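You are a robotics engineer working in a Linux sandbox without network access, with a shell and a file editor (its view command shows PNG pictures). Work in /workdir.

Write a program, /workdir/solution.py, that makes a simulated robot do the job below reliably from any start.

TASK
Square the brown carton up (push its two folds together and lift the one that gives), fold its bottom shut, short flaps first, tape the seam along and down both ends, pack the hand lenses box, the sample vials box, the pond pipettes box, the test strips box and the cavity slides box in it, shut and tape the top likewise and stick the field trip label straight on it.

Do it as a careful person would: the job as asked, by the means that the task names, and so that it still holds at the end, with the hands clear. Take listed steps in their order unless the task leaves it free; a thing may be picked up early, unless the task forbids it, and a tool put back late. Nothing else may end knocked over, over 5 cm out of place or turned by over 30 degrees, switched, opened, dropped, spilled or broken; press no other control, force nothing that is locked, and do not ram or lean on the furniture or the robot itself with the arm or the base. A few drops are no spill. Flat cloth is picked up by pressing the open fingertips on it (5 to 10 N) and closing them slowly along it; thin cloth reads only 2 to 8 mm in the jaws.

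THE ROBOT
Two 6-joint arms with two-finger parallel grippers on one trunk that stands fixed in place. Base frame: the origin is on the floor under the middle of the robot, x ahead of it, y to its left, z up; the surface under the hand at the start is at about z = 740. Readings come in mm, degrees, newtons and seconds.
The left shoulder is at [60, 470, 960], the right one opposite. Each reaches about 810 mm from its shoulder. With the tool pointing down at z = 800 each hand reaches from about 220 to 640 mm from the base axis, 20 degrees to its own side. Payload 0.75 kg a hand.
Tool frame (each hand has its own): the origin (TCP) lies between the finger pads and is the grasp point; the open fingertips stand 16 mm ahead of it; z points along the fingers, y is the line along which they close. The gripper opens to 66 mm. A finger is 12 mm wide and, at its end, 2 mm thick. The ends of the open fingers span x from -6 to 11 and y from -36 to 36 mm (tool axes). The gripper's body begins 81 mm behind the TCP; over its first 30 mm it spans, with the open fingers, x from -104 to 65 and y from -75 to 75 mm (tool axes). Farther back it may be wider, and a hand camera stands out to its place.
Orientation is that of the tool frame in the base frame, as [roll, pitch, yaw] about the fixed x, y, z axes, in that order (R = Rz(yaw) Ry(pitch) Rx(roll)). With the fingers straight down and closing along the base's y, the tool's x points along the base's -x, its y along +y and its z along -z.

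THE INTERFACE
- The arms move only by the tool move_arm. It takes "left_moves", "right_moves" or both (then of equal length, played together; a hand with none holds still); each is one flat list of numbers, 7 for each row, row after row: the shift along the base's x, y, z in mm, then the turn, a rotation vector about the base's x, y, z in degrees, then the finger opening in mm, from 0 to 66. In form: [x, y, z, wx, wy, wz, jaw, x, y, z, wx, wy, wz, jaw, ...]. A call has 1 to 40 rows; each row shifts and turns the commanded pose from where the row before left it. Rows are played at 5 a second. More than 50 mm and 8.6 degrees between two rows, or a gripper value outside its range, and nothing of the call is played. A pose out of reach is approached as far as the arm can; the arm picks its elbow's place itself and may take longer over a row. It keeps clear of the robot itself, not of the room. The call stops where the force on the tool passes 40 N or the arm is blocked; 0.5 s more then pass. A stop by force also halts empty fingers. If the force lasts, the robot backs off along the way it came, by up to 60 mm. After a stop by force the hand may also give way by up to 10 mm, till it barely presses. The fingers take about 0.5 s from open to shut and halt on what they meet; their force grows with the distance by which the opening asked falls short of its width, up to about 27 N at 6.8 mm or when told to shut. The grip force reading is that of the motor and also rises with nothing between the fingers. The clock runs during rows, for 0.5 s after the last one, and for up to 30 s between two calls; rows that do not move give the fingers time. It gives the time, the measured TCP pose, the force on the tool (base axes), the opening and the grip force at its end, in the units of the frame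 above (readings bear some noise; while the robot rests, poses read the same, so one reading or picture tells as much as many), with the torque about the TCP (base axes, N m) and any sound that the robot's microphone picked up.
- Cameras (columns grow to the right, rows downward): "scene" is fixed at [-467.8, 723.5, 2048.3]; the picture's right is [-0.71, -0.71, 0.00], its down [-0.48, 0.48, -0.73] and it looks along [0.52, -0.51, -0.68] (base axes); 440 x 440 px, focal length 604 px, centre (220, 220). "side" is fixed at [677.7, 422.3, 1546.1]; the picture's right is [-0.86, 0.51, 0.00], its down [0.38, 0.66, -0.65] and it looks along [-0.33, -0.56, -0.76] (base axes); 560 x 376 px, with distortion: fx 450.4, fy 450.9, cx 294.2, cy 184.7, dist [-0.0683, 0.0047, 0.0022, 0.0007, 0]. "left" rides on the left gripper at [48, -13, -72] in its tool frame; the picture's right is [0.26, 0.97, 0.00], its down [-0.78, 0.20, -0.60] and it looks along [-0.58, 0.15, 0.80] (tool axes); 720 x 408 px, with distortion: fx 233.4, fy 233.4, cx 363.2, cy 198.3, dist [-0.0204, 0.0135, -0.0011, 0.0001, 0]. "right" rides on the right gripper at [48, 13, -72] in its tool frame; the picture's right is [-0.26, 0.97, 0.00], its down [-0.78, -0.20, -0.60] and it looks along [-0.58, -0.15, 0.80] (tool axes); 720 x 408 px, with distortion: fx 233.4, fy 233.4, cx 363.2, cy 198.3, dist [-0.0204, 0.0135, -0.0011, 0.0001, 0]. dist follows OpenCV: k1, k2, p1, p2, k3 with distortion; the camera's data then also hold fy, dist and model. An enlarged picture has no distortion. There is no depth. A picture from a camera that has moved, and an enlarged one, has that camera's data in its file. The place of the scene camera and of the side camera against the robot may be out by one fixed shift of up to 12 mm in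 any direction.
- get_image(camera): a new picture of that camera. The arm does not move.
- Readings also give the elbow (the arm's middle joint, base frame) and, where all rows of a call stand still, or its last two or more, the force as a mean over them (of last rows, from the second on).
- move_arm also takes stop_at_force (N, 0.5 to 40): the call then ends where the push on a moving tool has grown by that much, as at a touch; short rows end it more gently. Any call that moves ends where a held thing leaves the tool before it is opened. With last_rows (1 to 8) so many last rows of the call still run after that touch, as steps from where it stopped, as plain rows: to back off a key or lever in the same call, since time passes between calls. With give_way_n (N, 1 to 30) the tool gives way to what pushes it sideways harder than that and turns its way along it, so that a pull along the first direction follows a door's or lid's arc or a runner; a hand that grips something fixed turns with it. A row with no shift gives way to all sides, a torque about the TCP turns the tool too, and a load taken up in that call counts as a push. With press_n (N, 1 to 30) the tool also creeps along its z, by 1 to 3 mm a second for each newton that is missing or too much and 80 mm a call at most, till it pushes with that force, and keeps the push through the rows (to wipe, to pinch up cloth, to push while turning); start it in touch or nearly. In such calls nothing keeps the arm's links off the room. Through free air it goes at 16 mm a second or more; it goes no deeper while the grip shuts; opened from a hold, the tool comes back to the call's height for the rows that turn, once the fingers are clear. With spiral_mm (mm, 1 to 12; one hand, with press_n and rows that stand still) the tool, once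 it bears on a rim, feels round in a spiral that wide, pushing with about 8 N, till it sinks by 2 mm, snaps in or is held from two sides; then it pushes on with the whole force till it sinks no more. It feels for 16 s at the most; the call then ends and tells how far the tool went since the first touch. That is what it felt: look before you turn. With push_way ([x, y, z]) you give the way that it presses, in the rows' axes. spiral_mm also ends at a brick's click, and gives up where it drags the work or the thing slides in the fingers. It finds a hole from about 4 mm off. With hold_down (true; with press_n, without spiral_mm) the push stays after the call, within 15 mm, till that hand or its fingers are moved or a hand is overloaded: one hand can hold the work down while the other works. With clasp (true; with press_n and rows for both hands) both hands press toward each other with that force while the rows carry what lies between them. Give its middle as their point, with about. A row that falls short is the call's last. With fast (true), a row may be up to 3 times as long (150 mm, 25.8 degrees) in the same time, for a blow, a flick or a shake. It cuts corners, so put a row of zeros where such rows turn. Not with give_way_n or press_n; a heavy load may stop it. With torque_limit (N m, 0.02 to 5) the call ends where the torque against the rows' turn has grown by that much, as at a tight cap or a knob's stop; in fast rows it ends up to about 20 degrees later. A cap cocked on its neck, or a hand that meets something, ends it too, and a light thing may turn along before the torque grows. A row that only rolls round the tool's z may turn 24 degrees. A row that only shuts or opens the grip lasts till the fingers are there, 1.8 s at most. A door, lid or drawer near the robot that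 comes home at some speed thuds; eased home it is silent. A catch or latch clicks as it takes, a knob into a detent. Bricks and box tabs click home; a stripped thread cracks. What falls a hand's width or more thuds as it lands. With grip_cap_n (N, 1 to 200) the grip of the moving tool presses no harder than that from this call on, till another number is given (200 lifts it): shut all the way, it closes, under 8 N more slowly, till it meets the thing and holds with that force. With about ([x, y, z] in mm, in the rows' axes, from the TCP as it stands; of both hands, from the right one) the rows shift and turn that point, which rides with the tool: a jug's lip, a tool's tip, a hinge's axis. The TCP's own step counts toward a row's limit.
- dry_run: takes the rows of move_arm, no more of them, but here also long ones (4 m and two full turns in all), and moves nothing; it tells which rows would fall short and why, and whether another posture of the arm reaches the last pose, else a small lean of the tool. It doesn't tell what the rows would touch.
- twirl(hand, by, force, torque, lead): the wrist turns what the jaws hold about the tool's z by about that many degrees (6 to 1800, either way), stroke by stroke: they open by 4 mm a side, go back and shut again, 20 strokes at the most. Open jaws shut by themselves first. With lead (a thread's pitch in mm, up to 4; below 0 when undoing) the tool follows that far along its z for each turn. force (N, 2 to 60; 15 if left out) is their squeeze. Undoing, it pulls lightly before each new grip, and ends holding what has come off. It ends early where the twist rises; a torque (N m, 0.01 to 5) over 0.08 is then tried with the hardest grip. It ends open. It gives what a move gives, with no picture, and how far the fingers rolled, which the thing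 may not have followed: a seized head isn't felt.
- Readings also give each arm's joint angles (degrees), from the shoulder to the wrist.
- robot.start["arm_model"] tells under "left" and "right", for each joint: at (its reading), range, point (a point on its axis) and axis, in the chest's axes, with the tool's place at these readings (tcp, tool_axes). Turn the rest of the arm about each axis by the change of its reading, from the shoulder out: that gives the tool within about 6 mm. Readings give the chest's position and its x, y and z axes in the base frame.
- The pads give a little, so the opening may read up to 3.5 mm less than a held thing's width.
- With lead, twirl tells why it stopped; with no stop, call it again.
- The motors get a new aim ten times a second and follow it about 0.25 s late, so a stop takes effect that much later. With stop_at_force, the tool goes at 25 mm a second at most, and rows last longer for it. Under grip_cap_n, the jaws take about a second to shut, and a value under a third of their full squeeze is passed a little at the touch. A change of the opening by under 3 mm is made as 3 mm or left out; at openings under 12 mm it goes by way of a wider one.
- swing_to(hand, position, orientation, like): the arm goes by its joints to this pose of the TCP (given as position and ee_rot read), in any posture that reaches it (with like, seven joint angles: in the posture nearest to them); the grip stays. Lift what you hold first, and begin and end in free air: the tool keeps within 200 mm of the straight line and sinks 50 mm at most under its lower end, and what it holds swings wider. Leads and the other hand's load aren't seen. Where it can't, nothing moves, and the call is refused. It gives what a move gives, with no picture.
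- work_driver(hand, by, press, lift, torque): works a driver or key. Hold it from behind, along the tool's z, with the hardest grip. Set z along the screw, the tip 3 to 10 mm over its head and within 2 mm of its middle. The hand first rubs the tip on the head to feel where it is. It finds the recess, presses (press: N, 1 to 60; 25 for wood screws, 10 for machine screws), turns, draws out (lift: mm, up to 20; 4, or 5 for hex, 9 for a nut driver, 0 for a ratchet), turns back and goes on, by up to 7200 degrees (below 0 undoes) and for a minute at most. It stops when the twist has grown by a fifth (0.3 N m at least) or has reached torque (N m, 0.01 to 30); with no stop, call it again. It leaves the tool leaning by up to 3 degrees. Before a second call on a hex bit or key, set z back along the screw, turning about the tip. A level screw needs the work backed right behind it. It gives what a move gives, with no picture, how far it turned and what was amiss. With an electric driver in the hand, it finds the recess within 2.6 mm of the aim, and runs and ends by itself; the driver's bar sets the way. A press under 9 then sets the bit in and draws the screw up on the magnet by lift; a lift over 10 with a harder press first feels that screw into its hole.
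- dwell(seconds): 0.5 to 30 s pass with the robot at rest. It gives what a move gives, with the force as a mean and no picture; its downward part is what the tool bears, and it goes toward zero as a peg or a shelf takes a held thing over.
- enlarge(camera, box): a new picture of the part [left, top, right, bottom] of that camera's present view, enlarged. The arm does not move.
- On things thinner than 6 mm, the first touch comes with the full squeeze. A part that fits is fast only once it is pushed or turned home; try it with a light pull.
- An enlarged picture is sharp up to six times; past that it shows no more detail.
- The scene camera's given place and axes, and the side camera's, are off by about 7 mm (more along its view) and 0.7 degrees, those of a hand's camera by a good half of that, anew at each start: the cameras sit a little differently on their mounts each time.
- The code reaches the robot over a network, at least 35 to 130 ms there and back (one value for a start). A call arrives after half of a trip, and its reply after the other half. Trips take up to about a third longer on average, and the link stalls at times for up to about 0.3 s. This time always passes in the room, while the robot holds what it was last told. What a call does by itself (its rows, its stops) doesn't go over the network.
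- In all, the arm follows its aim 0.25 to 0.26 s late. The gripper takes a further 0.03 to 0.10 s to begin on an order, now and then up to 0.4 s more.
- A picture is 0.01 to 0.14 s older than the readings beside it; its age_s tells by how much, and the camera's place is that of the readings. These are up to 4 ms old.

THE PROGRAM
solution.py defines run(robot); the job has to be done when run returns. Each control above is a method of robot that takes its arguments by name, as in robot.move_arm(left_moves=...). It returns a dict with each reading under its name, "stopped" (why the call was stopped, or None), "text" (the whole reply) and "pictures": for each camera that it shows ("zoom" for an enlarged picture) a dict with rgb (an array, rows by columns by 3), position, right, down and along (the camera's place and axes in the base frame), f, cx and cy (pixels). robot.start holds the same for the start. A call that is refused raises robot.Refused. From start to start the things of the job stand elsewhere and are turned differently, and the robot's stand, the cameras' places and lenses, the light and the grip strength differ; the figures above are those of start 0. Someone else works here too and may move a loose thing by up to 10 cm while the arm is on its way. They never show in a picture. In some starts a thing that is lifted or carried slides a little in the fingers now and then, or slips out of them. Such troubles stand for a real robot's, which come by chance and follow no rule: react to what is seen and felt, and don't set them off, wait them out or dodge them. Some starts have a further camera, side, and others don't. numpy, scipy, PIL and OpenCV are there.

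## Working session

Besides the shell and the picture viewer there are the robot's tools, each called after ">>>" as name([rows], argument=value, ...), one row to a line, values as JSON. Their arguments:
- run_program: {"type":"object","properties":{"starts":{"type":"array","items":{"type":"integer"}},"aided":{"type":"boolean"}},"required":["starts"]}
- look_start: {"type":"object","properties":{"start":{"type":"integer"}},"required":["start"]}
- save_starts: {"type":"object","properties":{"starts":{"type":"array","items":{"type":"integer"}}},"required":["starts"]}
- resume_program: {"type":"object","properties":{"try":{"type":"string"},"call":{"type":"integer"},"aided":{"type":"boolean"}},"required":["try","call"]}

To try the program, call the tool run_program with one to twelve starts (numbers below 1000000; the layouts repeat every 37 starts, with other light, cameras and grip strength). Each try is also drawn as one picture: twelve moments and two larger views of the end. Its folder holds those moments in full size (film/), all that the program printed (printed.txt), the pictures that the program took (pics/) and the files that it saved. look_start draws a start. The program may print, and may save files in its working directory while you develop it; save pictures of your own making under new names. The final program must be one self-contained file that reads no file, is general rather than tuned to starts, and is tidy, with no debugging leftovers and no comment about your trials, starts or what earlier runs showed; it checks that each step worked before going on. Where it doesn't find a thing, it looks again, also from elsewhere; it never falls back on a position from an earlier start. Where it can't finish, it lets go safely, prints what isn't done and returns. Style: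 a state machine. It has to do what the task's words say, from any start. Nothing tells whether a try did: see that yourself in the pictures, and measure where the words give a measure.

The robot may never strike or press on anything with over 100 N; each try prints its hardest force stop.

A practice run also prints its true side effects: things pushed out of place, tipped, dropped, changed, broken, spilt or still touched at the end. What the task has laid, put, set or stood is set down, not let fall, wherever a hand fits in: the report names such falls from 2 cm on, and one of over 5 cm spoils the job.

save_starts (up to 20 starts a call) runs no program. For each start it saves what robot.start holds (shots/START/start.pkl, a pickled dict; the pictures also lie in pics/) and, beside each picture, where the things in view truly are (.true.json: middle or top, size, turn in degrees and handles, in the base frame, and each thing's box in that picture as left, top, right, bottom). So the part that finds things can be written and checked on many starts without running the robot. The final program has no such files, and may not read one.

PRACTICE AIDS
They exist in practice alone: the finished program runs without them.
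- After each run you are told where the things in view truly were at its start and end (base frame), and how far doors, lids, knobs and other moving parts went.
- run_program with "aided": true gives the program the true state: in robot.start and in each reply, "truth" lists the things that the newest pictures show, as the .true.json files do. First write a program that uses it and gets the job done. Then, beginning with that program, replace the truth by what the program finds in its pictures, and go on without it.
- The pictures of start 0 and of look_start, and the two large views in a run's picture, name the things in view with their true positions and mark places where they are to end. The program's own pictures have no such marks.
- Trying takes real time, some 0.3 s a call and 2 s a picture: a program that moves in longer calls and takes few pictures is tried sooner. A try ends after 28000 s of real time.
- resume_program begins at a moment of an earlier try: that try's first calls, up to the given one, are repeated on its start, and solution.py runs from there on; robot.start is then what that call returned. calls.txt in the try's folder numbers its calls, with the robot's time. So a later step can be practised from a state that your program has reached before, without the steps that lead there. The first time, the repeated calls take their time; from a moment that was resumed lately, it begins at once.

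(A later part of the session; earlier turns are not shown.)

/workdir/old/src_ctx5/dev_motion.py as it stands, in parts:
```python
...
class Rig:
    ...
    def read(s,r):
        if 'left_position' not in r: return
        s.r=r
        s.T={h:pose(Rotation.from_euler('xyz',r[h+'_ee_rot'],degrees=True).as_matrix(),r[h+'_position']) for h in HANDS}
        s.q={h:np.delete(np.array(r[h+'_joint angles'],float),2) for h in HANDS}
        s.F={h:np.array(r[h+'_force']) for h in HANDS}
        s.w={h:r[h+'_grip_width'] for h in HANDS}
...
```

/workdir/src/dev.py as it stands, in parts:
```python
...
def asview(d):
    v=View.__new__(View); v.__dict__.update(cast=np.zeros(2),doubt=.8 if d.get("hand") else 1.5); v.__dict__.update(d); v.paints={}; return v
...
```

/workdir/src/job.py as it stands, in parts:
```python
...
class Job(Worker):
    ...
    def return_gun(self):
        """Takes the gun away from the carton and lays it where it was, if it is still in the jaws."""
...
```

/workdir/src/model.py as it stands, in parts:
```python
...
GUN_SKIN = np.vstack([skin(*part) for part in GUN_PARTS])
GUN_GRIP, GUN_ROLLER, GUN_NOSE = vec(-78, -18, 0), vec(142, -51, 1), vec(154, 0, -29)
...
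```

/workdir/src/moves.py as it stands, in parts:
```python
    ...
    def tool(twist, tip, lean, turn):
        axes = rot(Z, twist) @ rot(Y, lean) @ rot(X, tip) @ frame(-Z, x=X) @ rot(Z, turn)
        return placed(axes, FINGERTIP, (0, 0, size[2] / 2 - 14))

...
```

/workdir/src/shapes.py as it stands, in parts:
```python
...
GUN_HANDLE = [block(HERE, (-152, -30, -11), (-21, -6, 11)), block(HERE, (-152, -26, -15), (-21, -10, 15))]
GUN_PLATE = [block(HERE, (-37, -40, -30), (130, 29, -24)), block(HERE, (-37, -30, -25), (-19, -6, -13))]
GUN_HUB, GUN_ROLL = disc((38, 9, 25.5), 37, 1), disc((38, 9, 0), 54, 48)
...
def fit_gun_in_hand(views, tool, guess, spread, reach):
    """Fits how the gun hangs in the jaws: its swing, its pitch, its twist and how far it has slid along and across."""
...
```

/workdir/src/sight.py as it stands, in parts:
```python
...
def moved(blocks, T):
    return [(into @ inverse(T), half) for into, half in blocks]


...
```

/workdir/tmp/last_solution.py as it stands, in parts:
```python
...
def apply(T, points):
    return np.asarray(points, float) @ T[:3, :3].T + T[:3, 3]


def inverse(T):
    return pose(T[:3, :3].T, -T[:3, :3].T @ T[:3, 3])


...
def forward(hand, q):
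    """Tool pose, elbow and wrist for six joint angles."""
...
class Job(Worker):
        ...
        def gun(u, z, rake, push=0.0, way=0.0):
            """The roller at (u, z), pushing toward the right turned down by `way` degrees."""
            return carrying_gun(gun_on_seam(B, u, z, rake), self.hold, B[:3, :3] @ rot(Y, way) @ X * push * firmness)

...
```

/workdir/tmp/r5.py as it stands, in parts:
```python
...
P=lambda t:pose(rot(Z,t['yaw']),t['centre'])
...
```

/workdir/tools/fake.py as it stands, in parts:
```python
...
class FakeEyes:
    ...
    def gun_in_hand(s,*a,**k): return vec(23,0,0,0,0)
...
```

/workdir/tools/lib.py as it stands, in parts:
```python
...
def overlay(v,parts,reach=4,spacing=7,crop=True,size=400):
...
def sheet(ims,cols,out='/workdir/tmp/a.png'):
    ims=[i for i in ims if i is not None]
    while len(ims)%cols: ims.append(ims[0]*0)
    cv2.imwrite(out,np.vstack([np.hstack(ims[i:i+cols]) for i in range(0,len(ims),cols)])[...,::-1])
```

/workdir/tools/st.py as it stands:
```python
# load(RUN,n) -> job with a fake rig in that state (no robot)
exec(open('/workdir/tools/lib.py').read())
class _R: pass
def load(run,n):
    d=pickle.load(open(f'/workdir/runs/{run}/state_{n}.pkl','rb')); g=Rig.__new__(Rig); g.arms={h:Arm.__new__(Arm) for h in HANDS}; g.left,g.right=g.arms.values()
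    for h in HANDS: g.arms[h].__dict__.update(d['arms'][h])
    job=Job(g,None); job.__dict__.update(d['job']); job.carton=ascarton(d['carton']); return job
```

```bash
cd /workdir && cat > tmp/g1.py <<'E'
import sys; exec(open('/workdir/tools/lib.py').read())
ims=[]
for run,n in (('119_start10',251),('119_start7',931)):
    f=glob.glob(f'/workdir/runs/{run}/pics/q{n:04d}_*.pkl')[0]; kind,a,ns,T=pickle.load(open(f,'rb')); guess,unsure,tool=a
    V=[asview(pickle.load(open(f'/workdir/runs/{run}/pics/v{k:04d}.pkl','rb'))) for k in ns]
    fit=fit_gun_in_hand(V,tool,guess,(12,4,2,6,3),20.); print(fit.numbers,fit.hits,fit.share)
    for v in V:
        g=fit_gun_in_hand([v],tool,fit.numbers,(3,4,1,3,1.5),12.); print('  ',v.cam,g.numbers,g.hits,'%.2f'%g.share)
        G=tool@gun_in_hand(*fit.numbers); red,roll,plate=(moved(b,G) for b in (GUN_HANDLE+GUN_HUB,GUN_ROLL,GUN_PLATE))
        im=overlay(v,[("red", red, roll + plate), ("tape", roll, red[:2] + plate)],spacing=4,size=380)
        ims.append(im if im is not None else np.zeros((380,380,3),'uint8'))
sheet(ims,4)
E
python3 tmp/g1.py; sed -n 1,200p src/sight.py
```

```text
[21.3  0.7  0.5 12.  -1.1] 199 0.3436960276338515
   left [21.3  0.7  0.5 12.  -1.1] 0 0.00
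   right [20.6  0.7  0.5 13.  -0.1] 89 0.67
   scene [22.7  2.3  0.7 11.7 -1.9] 34 0.27
   side [22.8 -1.4  0.4  8.2 -2.4] 175 0.62
[23.   2.   1.5  7.1 -1.4] 207 0.23076923076923078
   left [25.7  2.3  1.4  7.1 -1.8] 4 0.01
   right [22.9  1.7  2.4  7.3 -0.7] 77 0.64
   scene [22.1 -1.3  1.2  7.2 -1.2] 44 0.41
   side [23.   3.   1.1  6.7 -2.4] 109 0.60


# Hue and its leeway (degrees), and the least saturation in plain light and in glare, in the plane of
# log(red / green) and log(green / blue).
PAINTS = {"card": (58, 34, 0.21, 0.21), "tape": (66, 16, 0.72, 0.72), "red": (3, 24, 0.3, 0.22), "mat": (-132, 40, 0.13, 0.13),
          "hand lenses": (150, 30, 0.27, 0.25), "sample vials": (85, 13, 0.27, 0.2), "pond pipettes": (50, 22, 0.33, 0.17),
          "test strips": (-62, 32, 0.25, 0.14), "cavity slides": (-126, 28, 0.3, 0.17)}
TABLE_TINT = vec(-0.06, 0.08)
EDGES = np.array([s for s in itertools.product((-1, 0, 1), repeat=3) if s.count(0) == 1], float)


def ramp(values, low, high):
    return np.clip((values - low) / (high - low), 0, 1).astype(np.float32)


def tint_of(rgb):
    return -np.diff(np.log(rgb + np.float32(8)), axis=-1)


def colour_cast(views):
    """A camera's cast, from how it shows the bare table."""
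    spots = np.array([(x, y, TABLE) for x in range(290, 700, 15) for y in range(-660, 420, 15)])
    seen = np.vstack([sample(view.rgb, pixels[view.sees(pixels)]) for view in views for pixels in [view.project(spots)]])
    tints = tint_of(seen[(seen.min(1) > 105) & (seen.max(1) < 245)]) - TABLE_TINT
    tints = tints[np.linalg.norm(tints, axis=1) < 0.25]
    return np.median(tints, axis=0) if len(tints) > 50 else np.zeros(2)


def paint(view, name):
    """How much each pixel has the colour of this name, from 0 to 1."""
    if name not in view.paints:
        smooth = cv2.GaussianBlur(view.rgb.astype(np.float32), (0, 0), 0.7)
        a, b = np.moveaxis(tint_of(smooth) - view.cast, -1, 0)
        strength, light = np.hypot(a, b), smooth.max(-1)
        if name == "robot":
            found = ramp(strength, 0.22, 0.14) * ramp(light, 125, 95) * (1 - paint(view, "mat") * ramp(light, 50, 70))
        elif name == "white":
            found = ramp(smooth.min(-1), 115, 175)
        elif name == "stripe":
            found = ramp(smooth.min(-1), 90, 130) * ramp(b - a, 0.1, 0.04) * ramp(strength, 0.2, 0.12)
        elif name == "dark":
            found = ramp(light, 150, 110) * ramp(strength, 0.4, 0.3)
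        elif name == "dim":
            found = ramp(np.log(smooth[..., :2].mean(-1) + 1), np.log(245), np.log(70))
        else:
            hue, leeway, plain, glaring = PAINTS[name]
            least = plain + (glaring - plain) * ramp(light, 205, 240)
            off = np.abs(wrap(np.degrees(np.arctan2(b, a)) - hue))
            found = ramp(off, leeway * 1.25, leeway * 0.75) * ramp(strength, least * 0.7, least * 1.4)
        view.paints[name] = found
    return view.paints[name]


def moved(blocks, T):
    return [(into @ inverse(T), half) for into, half in blocks]


def first_hit(eye, points, blocks):
    """How far along each ray from the eye through a point it meets a block: 1 at the point, infinite if never."""
    if not len(blocks):
        return np.full(len(points), np.inf)
    into, half = map(np.array, zip(*blocks))
    start = (into[:, :3, :3] @ eye + into[:, :3, 3])[..., None]
    way = into[:, :3, :3] @ (points - eye).T + 1e-9
    a, b = (-half[..., None] - start) / way, (half[..., None] - start) / way
    enter, leave = np.minimum(a, b).max(1), np.maximum(a, b).min(1)
    return np.where((enter < leave) & (enter > 0), enter, np.inf).min(0)


def outline(view, own, hiding, spacing):
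    """Points on the outline that blocks have in a view: their block, their place in it and in the room, and the way out."""
    into, half = map(np.array, zip(*own))
    eye = into[:, :3, :3] @ view.eye + into[:, :3, 3]
    part, edge = np.nonzero((EDGES * eye[:, None] > half[:, None]).sum(2) == 1)
    along = 1 - np.abs(EDGES[edge])
    counts = np.round(2 * (half[part] * along).sum(1) / spacing).astype(int)
    shares = np.concatenate([(np.arange(n) + 0.5) / max(n, 1) * 2 - 1 for n in counts] + [[]])
    part, edge, along = (np.repeat(a, counts, axis=0) for a in (part, edge, along))
    local = (EDGES[edge] + along * shares[:, None]) * half[part]
    out = np.cross(along, local - eye[part])
    out *= (np.sign((out * local).sum(1)) / np.linalg.norm(out, axis=1))[:, None]
    points = np.einsum("nji,nj->ni", into[part, :3, :3], local - into[part, :3, 3])
    out = np.einsum("nji,nj->ni", into[part, :3, :3], out)
    keep = view.sees(view.project(points), 4) & (first_hit(view.eye, points - out, hiding) > 0.995)
    for beyond in (1.0, 5.0):
        keep &= np.isinf(first_hit(view.eye, points + beyond * out, own))
    return part[keep], local[keep], points[keep], out[keep]


def find_edges(view, name, points, out, reach):
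    """How far out from each point the paint ends, whether it does, and whether the robot is in the way."""
    grain = np.median(np.linalg.norm(points - view.eye, axis=1)) / view.f
    step = max(reach / 24, 0.5 * grain, 0.25)
    wide = int(np.ceil(max(3.5, 2.5 * grain) / step))
    steps = (np.arange(-wide - int(reach / step), wide + int(reach / step)) + 0.5) * step
    pixels = view.project(points[:, None] + steps[:, None] * out[:, None])

    def means(values):
        sums = np.pad(np.cumsum(values, axis=1), ((0, 0), (1, 0)))
        runs = (sums[:, wide:] - sums[:, :-wide]) / wide
        return runs[:, :-wide], runs[:, wide:]

    inside, outside = means(sample(paint(view, name), pixels))
    blind = ~view.sees(pixels) | (name not in ("white", "dim") and sample(paint(view, "robot"), pixels) > 0.5)
    covered = np.maximum(*means(blind)) > 0.45
    offsets = steps[wide - 1:len(steps) - wide] + step / 2
    drop = (inside - outside) * ~covered
    rows, best = np.arange(len(points)), (drop * (1 - 0.4 * (offsets / reach) ** 2)).argmax(1)
    found = (drop[rows, best] > 0.2 + 0.25 * inside[rows, best]) & (best > 0) & (best < len(offsets) - 1)
    return offsets[best], found, ~found & covered[:, len(offsets) // 2], grain


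class Fit:
    """The numbers with which a shape's outlines best meet those in the pictures.

    shape(numbers) lists the parts, each as the name of a paint, its blocks and the blocks that may hide them.
    """

    def __init__(self, views, shape, guess, spread, reach=20.0, spacing=7.0):
        self.views, self.shape, self.spacing = views, shape, spacing
        self.guess, self.spread = np.array(guess, float), np.array(spread, float)
        self.numbers = self.guess.copy()
        while reach > 4:
            self.improve(reach)
            reach *= 0.62
        self.improve(4.0)
        self.improve(3.5)

    def improve(self, reach):
        size, parts = len(self.numbers), self.shape(self.numbers)
        nudged = [self.shape(self.numbers + d) for d in np.eye(size) * 0.05]
        rows, misses, noise, looked = [np.zeros((0, size + 2 * len(self.views)))], [[]], [[]], 0
        for k, (name, own, hiding) in enumerate(parts):
            frames = np.linalg.inv([[into for into, _ in other[k][1]] for other in nudged])
            for j, view in enumerate(self.views):
                part, local, points, out = outline(view, own, hiding, self.spacing)
                if len(points) < 3:
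                    continue
                offsets, found, covered, grain = find_edges(view, name, points, out, reach)
                after = np.einsum("knij,nj->kni", frames[..., :3, :3][:, part], local) + frames[..., :3, 3][:, part]
                row = np.zeros((len(points), rows[0].shape[1]))
                row[:, :size] = ((after - points) * out).sum(2).T / 0.05
                row[:, size + 2 * j:size + 2 * j + 2] = out @ view.place[:3, :2] * view.doubt
                rows.append(row[found])
                misses.append(offsets[found])
                noise.append(np.full(found.sum(), np.hypot(1.5, 1.5 * grain)))
                looked += np.sum(~covered)
        J, misses, noise = np.vstack(rows), np.concatenate(misses), np.concatenate(noise)
        prior = np.concatenate([self.spread, np.ones(2 * len(self.views))]) ** -2.0
        pull = np.pad(self.guess - self.numbers, (0, 2 * len(self.views))) * prior
        change = np.zeros(len(prior))
        for scale in np.geomspace(reach, max(reach / 6, 1.0), 5):
            weights = 1 / (1 + ((misses - J @ change) / scale) ** 2) ** 2 / noise ** 2
            normal = J.T @ (J * weights[:, None]) + np.diag(prior)
            change = np.linalg.solve(normal, J.T @ (misses * weights) + pull)
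        self.numbers = self.numbers + change[:size]
        self.doubts = np.sqrt(np.diag(np.linalg.inv(normal)))[:size]
        self.hits = int(np.sum(np.abs(misses - J @ change) < 2.2))
        self.share, self.score = self.hits / max(looked, 1), 3 * self.hits - 2 * looked


def cover(views, name, points, hiding=()):
    """How much of this paint the views show at each point, and how many of them see the point."""
    total, weight = np.zeros(len(points)), np.zeros(len(points))
    for view in views:
        pixels = view.project(points)
        seen = view.sees(pixels) & (first_hit(view.eye, points, hiding) > 0.999)
        sight = seen * ramp(view.f / np.linalg.norm(points - view.eye, axis=1), 0.15, 0.6)
        if name != "dark":
            sight = sight * (1 - sample(paint(view, "robot"), pixels))
        total, weight = total + sight * sample(paint(view, name), pixels), weight + sight
    return total / np.maximum(weight, 1e-6), weight


def search(views, parts, yaws, low, high, cell=5.0, taken=()):
    """The level place between two corners where flat patches of paint best show; with it, how well they do.

    Each part is a paint, a height, the blocks that have the paint, and how much it counts.
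    """
    xs, ys = (np.arange(a, b, cell) for a, b in zip(low, high))
    floor = np.stack(np.meshgrid(xs, ys, indexing="ij"), -1).reshape(-1, 2)
    radius = max(np.linalg.norm(into[:2, 3]) + np.linalg.norm(half[:2]) for part in parts for into, half in part[2]) + 15
    near = np.arange(-int(radius / cell), int(radius / cell) + 1) * cell
    patch = np.stack(np.meshgrid(near, near, [0.0], indexing="ij"), -1).reshape(-1, 3)
    scores = np.zeros((len(yaws), len(xs), len(ys)))
    for name, height, blocks, counts in parts:
        points = np.column_stack([floor, np.full(len(floor), height)])
        share, weight = cover(views, name, points)
        shown = share * weight / (weight + 0.3)
        for z in (height, TABLE + 5) if taken else ():
            shown *= distances(points + (z - height) * Z, taken).min(0) > 3
        for score, yaw in zip(scores, yaws):
            away = distances(patch @ rot(Z, yaw), blocks).min(0).reshape(len(near), -1)
            inside, ring = away <= 0, (away > 3) & (away < 15)
            kernel = inside / inside.sum() - 0.5 * ring / ring.sum()
            score += counts * cv2.filter2D(shown.reshape(len(xs), -1), -1, kernel, borderType=cv2.BORDER_CONSTANT)
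    k, i, j = np.unravel_index(scores.argmax(), scores.shape)
    return vec(xs[i], ys[j], yaws[k]), scores.max()
```

View /workdir/tmp/a.png

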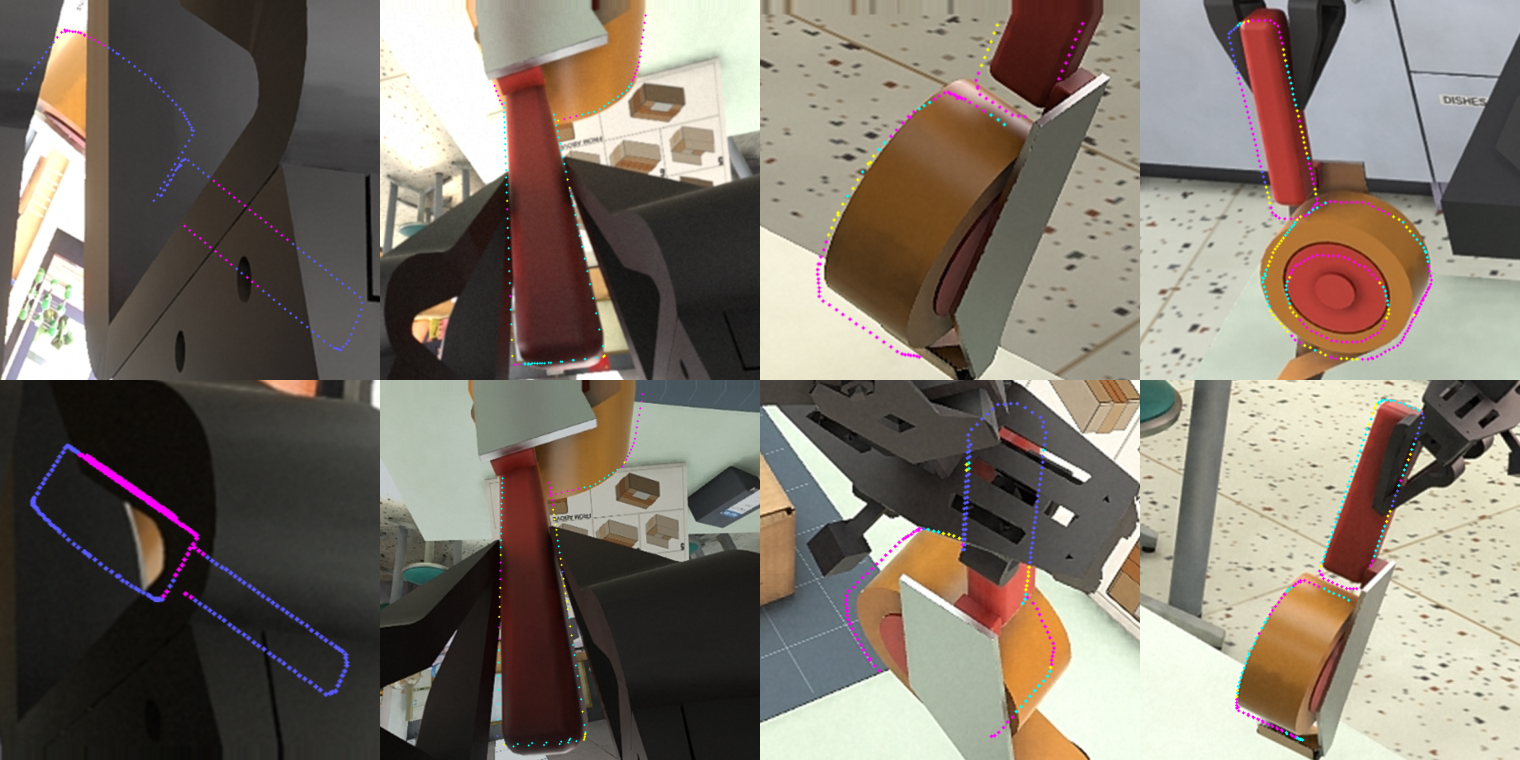

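```bash
cd /workdir && cat > tmp/g2.py <<'E'
import sys; exec(open('/workdir/tools/lib.py').read())
for f in sorted(glob.glob('/workdir/runs/11[69]_start*/pics/q*.pkl')):
    kind,a,ns,T=pickle.load(open(f,'rb'))
    if kind!='hang': continue
    run=f.split('/')[3]; guess,unsure,tool=a
    if not unsure: continue
    V=[asview(pickle.load(open(f'/workdir/runs/{run}/pics/v{k:04d}.pkl','rb'))) for k in ns]; D=((12,4,2,6,3),20.)
    fit=fit_gun_in_hand(V,tool,guess,*D); W=[v for v in V if v.hand!='left']; f2=fit_gun_in_hand(W,tool,guess,*D); g=fit_gun_in_hand([v for v in V if v.hand=='right'],tool,guess,*D)
    t=T.get('red tape gun'); sw=np.nan
    if t: I=inverse(tool); d=apply(I,t['centre'])-apply(I,t['handles'][0]); sw=np.degrees(np.arctan2(d[0],d[2]))
    print(run[4:],f.split('/')[-1][1:5],'true %5.1f'%sw,'| all %5.1f %4.1f s%.2f'%(fit.numbers[0],fit.numbers[3],fit.share),'| noL %5.1f %4.1f s%.2f'%(f2.numbers[0],f2.numbers[3],f2.share),'| R %5.1f %4.1f h%d s%.2f'%(g.numbers[0],g.numbers[3],g.hits,g.share),g.doubts[:3])
E
python3 tmp/g2.py
```

```text
start0 0307 true  24.7 | all  24.8  6.9 s0.67 | noL  24.9  6.8 s0.71 | R  24.4  7.7 h90 s0.81 [1.2 0.3 1.3]
start0 0317 true  25.5 | all  25.8  8.0 s0.69 | noL  25.8  8.0 s0.69 | R  27.1  7.7 h107 s0.88 [1.1 0.3 1.2]
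start0 0713 true   nan | all  21.9  7.2 s0.40 | noL  21.9  7.2 s0.72 | R  21.2  7.8 h102 s0.83 [1.  0.3 1.2]
start0 0723 true   nan | all  22.8  8.1 s0.64 | noL  22.8  8.1 s0.64 | R  21.9  8.3 h103 s0.91 [1.1 0.3 1.3]
start2 0584 true  23.5 | all  24.7  4.7 s0.74 | noL  24.7  4.7 s0.81 | R  22.8  6.2 h92 s0.87 [1.3 0.3 1.5]
start2 0594 true  23.8 | all  24.2  5.0 s0.73 | noL  24.2  5.0 s0.73 | R  26.8  4.1 h95 s0.88 [1.4 0.4 1.5]
start2 0983 true   nan | all  26.2  4.9 s0.71 | noL  26.2  5.0 s0.79 | R  23.7  6.2 h72 s0.69 [1.5 0.4 1.6]
start2 0993 true   nan | all  25.8  6.4 s0.73 | noL  25.8  6.4 s0.73 | R  27.5  5.8 h88 s0.85 [1.6 0.5 1.6]
start2 1063 true   nan | all  26.7  3.8 s0.70 | noL  26.7  3.8 s0.81 | R  22.1  6.4 h75 s0.71 [1.4 0.4 1.5]
start2 1073 true   nan | all  26.2  5.5 s0.74 | noL  26.2  5.5 s0.74 | R  27.6  4.4 h97 s0.92 [1.6 0.4 1.5]
start2 1143 true   nan | all  25.6  3.9 s0.69 | noL  25.6  3.9 s0.81 | R  22.4  5.8 h70 s0.67 [1.6 0.4 1.6]
start2 1153 true   nan | all  24.9  5.8 s0.70 | noL  24.9  5.8 s0.70 | R  27.0  4.7 h87 s0.81 [1.5 0.4 1.5]
start31 0217 true  20.9 | all  21.5  5.2 s0.58 | noL  21.5  5.2 s0.64 | R  21.7  6.2 h87 s0.74 [1.3 0.4 1.5]
start31 0227 true  21.0 | all  21.5  4.3 s0.71 | noL  21.5  4.3 s0.71 | R  25.3  1.9 h78 s0.71 [1.3 0.4 1.5]
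start31 0674 true   nan | all  22.8  3.2 s0.66 | noL  22.9  3.1 s0.70 | R  23.4  3.0 h90 s0.80 [1.5 0.5 1.5]
start31 0684 true   nan | all  23.4  3.6 s0.70 | noL  23.4  3.6 s0.70 | R  27.5 -0.0 h87 s0.81 [1.4 0.4 1.4]
start35 0360 true  21.9 | all  22.3 10.9 s0.46 | noL  22.3 11.0 s0.45 | R  24.6 10.8 h83 s0.76 [1.3 0.4 1.6]
start35 0370 true  22.5 | all  22.2 10.7 s0.63 | noL  22.2 10.7 s0.63 | R  24.6 11.1 h87 s0.80 [1.2 0.4 1.5]
start35 0861 true   nan | all  21.7 10.8 s0.41 | noL  21.7 10.8 s0.52 | R  22.8 10.9 h86 s0.77 [1.3 0.4 1.6]
start35 0871 true   nan | all  21.8 10.7 s0.57 | noL  21.8 10.7 s0.57 | R  23.5 11.0 h89 s0.80 [1.2 0.4 1.6]
start35 0990 true   nan | all  21.3 10.5 s0.45 | noL  21.3 10.5 s0.50 | R  23.3 10.5 h86 s0.78 [1.2 0.4 1.6]
start35 1000 true   nan | all  20.4 10.3 s0.53 | noL  20.4 10.3 s0.53 | R  22.5 10.7 h89 s0.79 [1.2 0.4 1.6]
start35 1145 true   nan | all  21.2 10.4 s0.41 | noL  21.2 10.4 s0.52 | R  22.7 10.5 h90 s0.80 [1.2 0.3 1.5]
start35 1155 true   nan | all  20.4  9.5 s0.52 | noL  20.4  9.5 s0.52 | R  22.3 10.1 h86 s0.77 [1.2 0.4 1.6]
start35 1297 true   nan | all  24.5  9.9 s0.38 | noL  24.5  9.9 s0.49 | R  26.5  9.8 h82 s0.78 [1.3 0.4 1.6]
start35 1307 true   nan | all  24.1  9.2 s0.55 | noL  24.1  9.2 s0.55 | R  26.4  9.4 h87 s0.83 [1.3 0.4 1.6]
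start1 0385 true  20.7 | all  21.0 10.6 s0.43 | noL  20.9 10.9 s0.51 | R  21.6  9.8 h78 s0.66 [1.2 0.5 1.6]
start1 0395 true  23.6 | all  24.2 12.7 s0.52 | noL  24.2 12.7 s0.52 | R  27.3 11.9 h83 s0.74 [1.2 0.5 1.6]
start10 0251 true  19.0 | all  21.3 12.0 s0.34 | noL  21.3 12.0 s0.37 | R  21.3 12.5 h95 s0.72 [1.3 0.5 1.6]
start10 0311 true  18.3 | all  19.3 13.6 s0.31 | noL  19.3 13.6 s0.34 | R  20.5 13.6 h95 s0.71 [1.2 0.4 1.5]
start10 0371 true  14.8 | all  16.9 12.9 s0.28 | noL  16.9 12.9 s0.31 | R  16.2 13.6 h84 s0.63 [1.1 0.4 1.6]
start10 0431 true  16.2 | all  18.0 12.0 s0.28 | noL  18.0 12.0 s0.31 | R  18.6 11.9 h87 s0.64 [1.1 0.5 1.6]
start10 0491 true  17.8 | all  21.0  9.9 s0.35 | noL  21.0  9.9 s0.39 | R  20.4 12.6 h88 s0.67 [1.2 0.4 1.6]
start10 0551 true  17.5 | all  19.7 13.1 s0.28 | noL  19.7 13.1 s0.31 | R  20.0 13.0 h89 s0.66 [1.2 0.4 1.6]
start4 0286 true  23.6 | all  23.5  6.2 s0.58 | noL  23.5  6.2 s0.60 | R  23.6  5.8 h75 s0.68 [1.5 0.4 1.7]
start4 0296 true  23.4 | all  25.0  8.6 s0.71 | noL  25.0  8.6 s0.71 | R  27.0  7.4 h91 s0.82 [1.2 0.3 1.4]
start6 0234 true  26.0 | all  26.9  5.1 s0.68 | noL  26.8  5.1 s0.71 | R  25.9  5.1 h90 s0.84 [1.4 0.4 1.5]
start6 0244 true  30.0 | all  30.3 10.7 s0.74 | noL  30.3 10.7 s0.74 | R  33.1  9.5 h93 s0.91 [1.4 0.4 1.5]
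start7 0448 true  18.4 | all  18.7  7.4 s0.49 | noL  18.8  7.4 s0.57 | R  19.2  6.5 h87 s0.79 [1.1 0.3 1.4]
start7 0458 true  18.7 | all  18.8  5.6 s0.65 | noL  18.8  5.6 s0.65 | R  17.7  6.5 h90 s0.73 [1.2 0.3 1.3]
start7 0931 true   nan | all  23.0  7.1 s0.23 | noL  23.2  7.1 s0.51 | R  23.3  6.7 h68 s0.64 [1.4 0.6 1.7]
start7 0979 true   nan | all  20.5  6.2 s0.41 | noL  20.5  6.2 s0.51 | R  23.1  5.0 h72 s0.66 [1.4 0.5 1.7]
start7 0989 true   nan | all  21.0  6.0 s0.71 | noL  21.0  6.0 s0.71 | R  20.9  5.8 h90 s0.89 [1.3 0.4 1.5]
start9 0258 true  23.4 | all  23.3  7.0 s0.50 | noL  23.4  6.9 s0.62 | R  24.5  7.3 h84 s0.66 [1.4 0.5 1.3]
start9 0268 true  22.9 | all  23.7  6.8 s0.55 | noL  23.7  6.8 s0.55 | R  26.8  6.6 h73 s0.72 [1.4 0.6 1.6]
start9 0391 true  25.4 | all  25.3  1.9 s0.54 | noL  25.3  1.9 s0.64 | R  25.2  5.7 h63 s0.56 [1.6 0.7 1.6]
start9 0401 true  24.7 | all  25.7  3.5 s0.55 | noL  25.7  3.5 s0.55 | R  29.2  2.9 h77 s0.69 [1.6 0.6 1.5]
start9 0811 true   nan | all  22.5  5.4 s0.55 | noL  22.5  5.4 s0.60 | R  22.8  5.4 h84 s0.65 [1.2 0.4 1.2]
start9 0821 true   nan | all  23.2  4.9 s0.59 | noL  23.2  4.9 s0.59 | R  27.0  3.9 h73 s0.61 [1.3 0.5 1.2]
```

```bash
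cd /workdir && sed -n '/== fetch_gun/,$p' runs/119_start6/log.txt | cut -c1-190 | head -110
```

```text
== fetch_gun 217 t0
   red tape gun #222 LRscsi 325 0.96 d0.9 [ 400.  -616.2  769.    -6.4] | err [ 0.4 -0.6  0.   0.1] 
   hang #234 LRscsi 379 0.68 d0.6 [26.9 -0.8  0.6  5.1  5.4] | true [26.  -0.4] roller err [-0.3 -1.3  0.1]
   hang #239 LRscsi 385 0.68 d0.5 [27.  -0.8  0.7  5.   5.8] | true [25.4 -0.8] roller err [ 0.9 -0.4 -0.4]
== tape_left_wall 239 t0
   miss [-2.3  1.3 -0.3] [0. 0. 0.] 0 -143 -20
   hang #244 Rscsi 379 0.74 d0.7 [30.3 -0.9  0.6 10.7  3.3] | true [30.  -1.1] roller err [ 0.3 -0.8 -0.7]
   C #248 LRscsi 402 0.87 d0.8 bo [ 321.6 -156.6  -89.9   87.9] [90 90 90 90] | err [-0.4 -0.1 -0.3  0.4] [90 89 90 90] 
   miss [ 0.9 -0.2 -0.4] [-1.6  0.9 -0.2] 0 -131 -46
   miss [ 0.3 -0.3  0.5] [-1.   0.8 -0.5] 0 -131 -46
   miss [ 1.4 -2.4  1. ] [-0.8  0.6 -0.1] 0 -121 -46
   miss [-0.7 -2.4  0.8] [-0.8 -1.1  0.6] 1 -121 -46
   miss [-1.2 -2.   0.8] [-0.8 -2.8  1.2] 2 -121 -46
255 t364 r p[ 304.6  -33.8 1104.8] e[-9.4  8.9 -5.6] F[ -4.  -6. -11.] w22.8  heard=rip
   miss [-1.6 -1.  -0.5] [-0.8 -4.2  1.7] 3 -121 -46
   miss [-1.7 -1.  -0.8] [-0.8 -4.9  1.4] 3 -121 -46
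257 t368 r p[ 302.5  -41.8 1121.5] e[-9.6  9.6 -8.2] F[ 5. 22.  0.] w22.8  heard=rip
   miss [-1.4  2.4  2.8] [-0.8 -5.7  0.8] 3 -121 -26
258 t370 r p[ 304.9  -53.6 1141.8] e[-8.7 11.  -9.6] F[ 4. 18. -0.] w22.8  heard=rip
   miss [-1.7 -0.9  1.8] [-0.8 -3.9  2.7] 3 -121 -6
   miss [-0.9  3.5 -2.8] [-0.8 -4.5  4. ] 3 -106 23
   miss [ 0.7  1.8 -0.6] [-1.4 -2.1  2. ] 0 -91 22
   miss [ 0.5  1.3 -0.6] [-0.9 -0.8  1.5] 0 -91 22
262 t378 r p[ 303.3  -96.  1162.6] e[0.1 0.7 3.6] F[ 0.  1. 12.] w21.8  heard=rip
   miss [ 3.   0.3 -0.9] [-0.5  0.1  1.1] 0 -90 14
   hang #265 Rscsi 363 0.71 d0.7 [30.5 -0.1  0.4 12.2  3.5] | true [30.5 -0.7] roller err [-0.9  1.2  0.1]
   C #269 LRscsi 325 0.79 d0.8 bo [ 318.9 -155.   -90.    88. ] [90 90 90 90] | err [-0.5  0.7  0.1  0.6] [90 90 90 90] 
   roller -91.49 1.73 13.39
== tape_seam 269 t0
271 t386 r p[ 299.8 -155.1 1157. ] e[-1.   1.3  4.8] F[3. 7. 8.] w21.8  heard=rip
   miss [ 0.8  1.8 -0.5] [1.6 0.3 1.1] 0 -65 14
272 t389 r p[ 301.2 -218.4 1144.1] e[-1.2  0.5  5.3] F[3. 6. 6.] w21.8  heard=rip, rip
   miss [ 0.5  0.2 -1.5] [2.2 1.6 1.1] 0 -40 14
273 t392 r p[ 301.8 -285.1 1124.6] e[-0.8  1.8  5.5] F[3. 3. 7.] w21.8  heard=rip
   miss [ 1. -1. -3.] [2.5 1.8 1.1] 0 -10 14
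274 t394 r p[ 299.9 -345.1 1101. ] e[-1.4  2.9  4.4] F[5. 2. 5.] w22.1  heard=rip, rip
   miss [-0.5  1.2 -2.4] [3.2 1.  1.1] 0 20 14
275 t397 r p[ 302.2 -404.  1064.9] e[ 1.   0.2 -0.4] F[-0.  1.  4.] w22.4  heard=rip, rip
   miss [-1.6  1.7  0.6] [2.9 1.8 1.1] 0 48 14
276 t399 r p[ 302.9 -453.3 1024.7] e[ 0.2 -0.1 -2.1] F[0. 1. 4.] w22.4  heard=rip
   miss [-0.6  0.4  0.3] [1.7 3.  1.1] 0 74 14
== tape_right_wall 277 t401
   hang #282 LRscsi 474 0.71 d0.5 [29.6  5.  -0.2 11.3  5.1] | true [29.4  4.7] roller err [-2.3  1.4  0.8]
   C #285 Lscsi 249 0.59 d1.0 bo [ 321.5 -157.4  -90.1   88. ] [90 90 90 90] | err [ 0.3 -1.6  0.1  0.6] [90 90 90 90] 
287 t413 r p[ 303.8 -484.5 1005.7] e[ 0.   1.5 -1.4] F[-2.  6.  2.] w22.4  heard=rip
   miss [0.8 0.9 0.1] [1.3 3.4 1.1] 0 97 14
   miss [-2.7 -4.6 -0.4] [1.9 4.  1.1] 0 130 10
   miss [-0.6 -2.1 -0. ] [0.  0.8 0.9] 0 130 10
   miss [-0.4 -0.3  1.4] [-0.4 -0.7  0.8] 0 129 -15
291 t421 l p[320.  -34.9 875.5] e[ 8.9  7.6 -6.7] F[-4. 14.  3.] w0.0 r p[ 300.  -504.5  970.3] e[ 0.5 -8.4 -5.5] F[  0. -11.  -6.] w22.8  heard=rip
   miss [-0.7  0.2  3.3] [-0.7 -0.9  1.8] 0 121 -29
292 t423 l p[320.5 -35.2 875.8] e[ 9.4  7.3 -6.4] F[-4. 11.  4.] w0.0 r p[ 301.  -487.9  983.8] e[ 1.1 -7.4 -3.2] F[  2. -12.  -7.] w22.8  heard=rip
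   miss [-0.8 -1.7 -0.3] [-0.7 -0.8  4.1] 0 121 -51
   miss [-0.7 -0.3 -2.2] [-0.7 -2.   3.9] 0 121 -52
294 t428 l p[322.1 -34.3 875.1] e[ 7.2  5.5 -6. ] F[-3.  6.  3.] w0.0 r p[ 299.5 -397.2 1070.2] e[ 0.2 -8.3 -4.8] F[ 1. -7. -6.] w22.8  heard=snap
   miss [-2.1 -2.3 -3.9] [-0.7 -2.2  2.4] 0 121 -54
   miss [-3.1 -2.4 -5. ] [-0.7 -3.8 -0.4] 0 123 -54
== put_gun_back 297 t433
298 t437 r p[ 477.9 -644.5 1051.9] e[-0.4 -1.4 -4.1] F[-0. -0. -1.] w0.0 stopped in row 11 (right hand): the held thing left the tool; the commanded pose is now the measured one heard=thud
!! TROUBLE put_gun_back 298 a move fell short: stopped in row 11 (right hand): the held thing left the tool; the commanded pose is now the measured one
   PEEK 299 Bb=90 Bw=93 Fb=90 Ft=0 Lb=90 Lt=0 Lw=87 Rb=90
== take_stock 299 t0
   C #306 scsi 240 0.86 d1.3 bo [ 324.7 -156.4  -89.    88.2] [85 84 91 81] | err [2.4 0.5 0.5 0.8] [90 90 90 90] 
   C #312 LRscsi 469 0.75 d0.8 bo [ 323.4 -157.8  -89.7   88.5] [87 89 91 84] | err [ 1.  -0.9 -0.2  1.1] [90 90 90 90] 
   hand lenses  #317 Lscsi 92 0.86 d0.8 [353.9 350.7 756.  158. ] | err [-0.4 -0.1  0.  -0.5] 
   sample vials #320 Lscsi 107 0.93 d1.0 [516.8 351.1 757.  165.8] | err [ 0.6 -0.2  0.   0.3] 
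   pond pipette #323 Lscsi 90 0.94 d0.8 [417.9 198.3 754.  136.7] | err [-1.   0.1  0.   0.2] 
   test strips  #326 Lscsi 61 0.94 d1.0 [516.  229.3 753.  152.7] | err [ 0.8 -0.1  0.   0.2] 
   cavity slide #329 Lscsi 76 0.99 d0.9 [293.8 251.7 751.  -76.9] | err [-1.6  0.3  0.   0.6] 
== hold_flaps 329 t0
   C #333 Lscsi 273 0.81 d1.2 bo [ 323.5 -156.6  -89.4   88.1] [87 89 91 84] | err [1.3 0.4 0.  0.7] [90 90 90 90] 
== check_flaps 334 t475
   C #337 Lscsi 222 0.84 d1.3 bo [ 325.8 -157.1  -89.3   88.2] [85 84 86 86] | err [1.8 0.5 0.2 0.8] [90 90 90 90] 
   proud -2.04
== fetch_gun 337 t0
   red tape gun #342 LRscsi 13 0.11 d2.7 NONE | true [ 543.2 -438.9  767. ] -80.51 176
   lookout gun right
   red tape gun #347 scsiLRscsi 62 0.11 d2.5 NONE
   lookout gun right
   red tape gun #352 scsiLRscsi 83 0.10 d2.2 NONE
   lookout gun right
   red tape gun #357 scsiLRscsi 111 0.09 d2.0 NONE
   lookout gun right
   red tape gun #361 RscsiRscsi 114 0.10 d1.9 NONE
!! TROUBLE fetch_gun 361 the gun is not to be seen
   PEEK 362 Bb=90 Bt=2 Bw=92 Fb=90 Ft=-1 Lb=90 Lt=0 Lw=88 Rb=90 Rw=88
== take_stock 362 t0
364 t501 l p[ 319.3 -152.9  965.6] e[ -0.3  -0.3 -50.1] F[ 1. -1. -5.] w0.0  left hand out of reach, approached as far as the arm can=row 4 (row 4: the arm would meet the other arm; short by
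!! TROUBLE take_stock 364 the left hand has no free way
   PEEK 365 Bb=90 Bw=92 Fb=90 Ft=-1 Lb=90 Lw=88 Rb=90 Rw=88
== take_stock 365 t0
366 t502 l p[ 319.1 -152.9  966.3] e[ -0.2   0.  -39.3] F[ 1. -2. -6.] w0.0  left hand out of reach, approached as far as the arm can=row 2 (row 2: the arm would meet the other arm; short by
367 t503 l p[ 319.4 -153.   967.1] e[  0.3  -0.1 -69.2] F[ 1. -2. -6.] w0.0  left hand out of reach, approached as far as the arm can=row 2 (row 2: the arm would meet the other arm; short by
!! TROUBLE take_stock 367 the left hand has no free way
   PEEK 368 Bb=90 Bw=92 Fb=90 Ft=-1 Lb=90 Lw=88 Rb=90 Rw=88
== take_stock 368 t0
369 t505 l p[ 319.2 -153.   967.8] e[ -0.2   0.  -39.3] F[ 1. -2. -5.] w0.0  left hand out of reach, approached as far as the arm can=row 2 (row 2: the arm would meet the other arm; short by
370 t506 l p[ 319.3 -153.3  968.4] e[  0.1  -0.3 -69.4] F[ 0. -2. -5.] w0.0  left hand out of reach, approached as far as the arm can=row 2 (row 2: the arm would meet the other arm; short by
!! TROUBLE take_stock 370 the left hand has no free way
   PEEK 371 Bb=90 Bw=92 Fb=90 Ft=-1 Lb=90 Lw=88 Rb=90 Rw=88
== take_stock 371 t0
372 t507 l p[ 319.2 -153.2  969.1] e[ -0.1   0.1 -39.3] F[ 0. -3. -4.] w0.0  left hand out of reach, approached as far as the arm can=row 2 (row 2: the arm would meet the other arm; short by
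373 t508 l p[ 319.2 -153.3  969.6] e[ -0.   -0.1 -69.5] F[ 2. -3. -3.] w0.0  left hand out of reach, approached as far as the arm can=row 2 (row 2: the arm would meet the other arm; short by
!! TROUBLE take_stock 373 the left hand has no free way
   PEEK 374 Bb=90 Bw=92 Fb=90 Ft=-1 Lb=90 Lw=88 Rb=90 Rw=88
== take_stock 374 t0
375 t509 l p[ 319.3 -153.4  970.2] e[  0.1  -0.1 -39.4] F[ 2. -4. -4.] w0.0  left hand out of reach, approached as far as the arm can=row 2 (row 2: the arm would meet the other arm; short by
376 t510 l p[ 319.3 -153.5  970.7] e[ -0.   -0.1 -69.5] F[ 1. -4. -3.] w0.0  left hand out of reach, approached as far as the arm can=row 2 (row 2: the arm would meet the other arm; short by
!! TROUBLE take_stock 376 the left hand has no free way
   PEEK 377 Bb=90 Bw=92 Fb=90 Ft=-1 Lb=90 Lw=88 Rb=90 Rw=88
```

View /workdir/runs/119_start6/film.png

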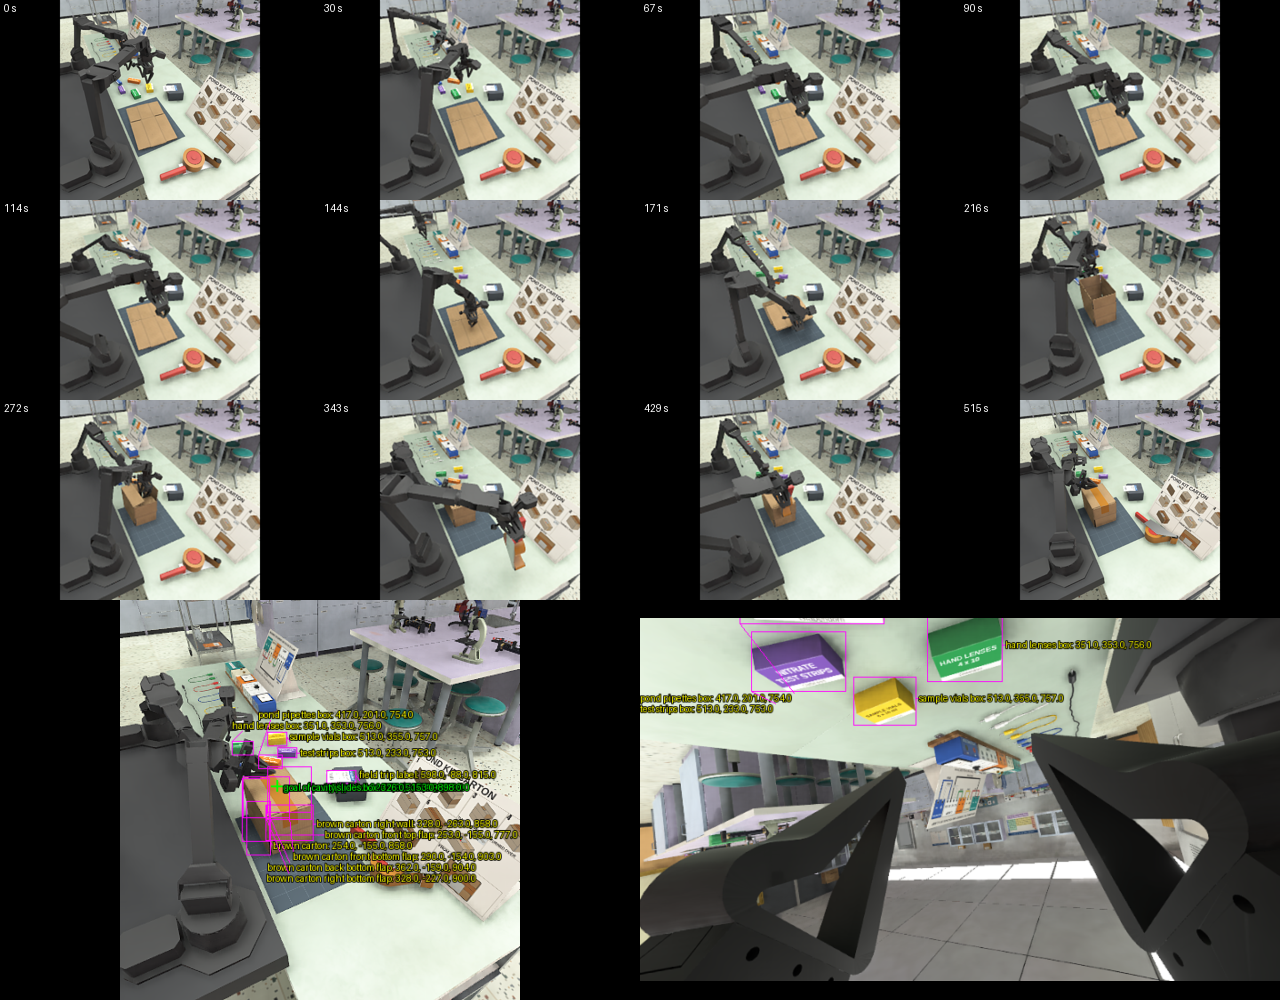

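```bash
cd /workdir && sed -n 295,300p runs/119_start6/calls.txt | cut -c1-900; cat > tmp/g3.py <<'E'
exec(open('/workdir/tools/st.py').read())
job=load('119_start6',297); rig=job.rig; print(job.hang,job.gun[:3,3])
ways=[]
def drive(tracks,hold=0,**k):
    for h,t in tracks.items():
        for q in t:
            T=forward(h,q)[0]; G=T@job.hold; P=apply(G,GUN_SKIN); print(T[:3,3],'gun',G[:3,3],'nose',apply(G,GUN_NOSE),'maxx %.0f'%P[:,0].max(),'minz %.0f'%P[:,2].min(),q)
        rig.arms[h].aim=t[-1]-rig.arms[h].offsets
    print('--'); ways.append(1)
    if len(ways)>0: raise SystemExit
rig.drive=drive
job.return_gun()
E
python3 tmp/g3.py; ls runs/119_start6/film
```

```text
295 429.4 s move_arm
296 431.1 s move_arm
297 433.3 s move_arm
298 436.8 s move_arm
299 436.9 s enlarge
300 438.6 s move_arm
[29.6  5.  -0.2 11.3  5.1] [ 400.  -616.2  769. ]
[ 325.9 -398.3 1164.1] gun [ 349.  -345.1 1076.1] nose [ 327.4 -290.6  930.7] maxx 387 minz 908 [  3.5 -36.2 110.   16.9  71.8   8.1]
[ 350.1 -409.8 1157.4] gun [ 376.5 -358.  1069.4] nose [ 360.3 -305.9  922.5] maxx 421 minz 901 [  0.1 -33.3 110.3  18.8  67.8   2.6]
[ 373.4 -424.6 1149.8] gun [ 403.2 -374.6 1061.9] nose [ 392.9 -325.4  913.5] maxx 454 minz 894 [ -3.3 -30.4 110.6  20.6  63.9  -2.9]
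[ 395.3 -442.6 1141.4] gun [ 428.8 -395.  1053.5] nose [ 424.5 -349.3  903.7] maxx 485 minz 885 [ -6.6 -27.6 110.8  22.4  60.   -8.4]
[ 415.5 -463.8 1132. ] gun [ 452.8 -419.1 1044.1] nose [ 454.4 -377.7  893. ] maxx 515 minz 876 [-10.  -24.7 111.1  24.2  56.1 -13.9]
[ 433.5 -487.8 1121.8] gun [ 474.6 -446.8 1033.8] nose [ 482.1 -410.6  881.5] maxx 541 minz 867 [-13.4 -21.8 111.4  26.1  52.1 -19.4]
[ 449.  -514.6 1110.6] gun [ 493.7 -478.  1022.4] nose [ 506.6 -447.8  869.2] maxx 564 minz 857 [-16.8 -18.9 111.7  27.9  48.2 -24.8]
[ 461.5 -543.9 1098.4] gun [ 509.5 -512.4 1010. ] nose [ 527.2 -489.2  856. ] maxx 583 minz 847 [-20.2 -16.1 112.   29.7  44.3 -30.3]
[ 470.8 -575.3 1085.3] gun [ 521.6 -549.7  996.5] nose [ 543.1 -534.4  842. ] maxx 598 minz 836 [-23.6 -13.2 112.3  31.5  40.3 -35.8]
[ 476.5 -608.6 1071.1] gun [ 529.4 -589.4  982. ] nose [ 553.5 -582.9  827.3] maxx 607 minz 824 [-26.9 -10.3 112.6  33.4  36.4 -41.3]
[ 478.3 -643.1 1056. ] gun [ 532.5 -631.   966.4] nose [ 557.7 -633.9  811.7] maxx 611 minz 812 [-30.3  -7.4 112.9  35.2  32.5 -46.8]
--
00_0s.png
01_30s.png
02_67s.png
03_90s.png
04_114s.png
05_144s.png
06_171s.png
07_216s.png
08_272s.png
09_343s.png
10_429s.png
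11_515s.png
```

```bash
cd /workdir && python3 tools/vs.py 119_start6 3 500 338-347; cat tools/vs.py
```

```text
# vs.py RUN cols size n1 n2 ... (or a-b): sheet of saved views
import sys; exec(open('/workdir/tools/lib.py').read())
run,cols,size=sys.argv[1],int(sys.argv[2]),int(sys.argv[3]); ns=[]
for a in sys.argv[4:]: ns+=list(range(int(a.split('-')[0]),int(a.split('-')[-1])+1))
ims=[]
for n in ns:
    f=f'/workdir/runs/{run}/pics/v{n:04d}.pkl'
    if not os.path.exists(f): continue
    im=pickle.load(open(f,'rb'))['rgb']; h,w=im.shape[:2]
    H=size*2//3; k=min(size/im.shape[1],H/im.shape[0]); im=cv2.resize(im,None,fx=k,fy=k,interpolation=cv2.INTER_AREA)[:H,:size]; o=np.zeros((H,size,3),'uint8'); o[:im.shape[0],:im.shape[1]]=im
    cv2.putText(o,str(n),(4,16),0,.55,(255,255,0),2); ims.append(o)
sheet(ims,cols)
```

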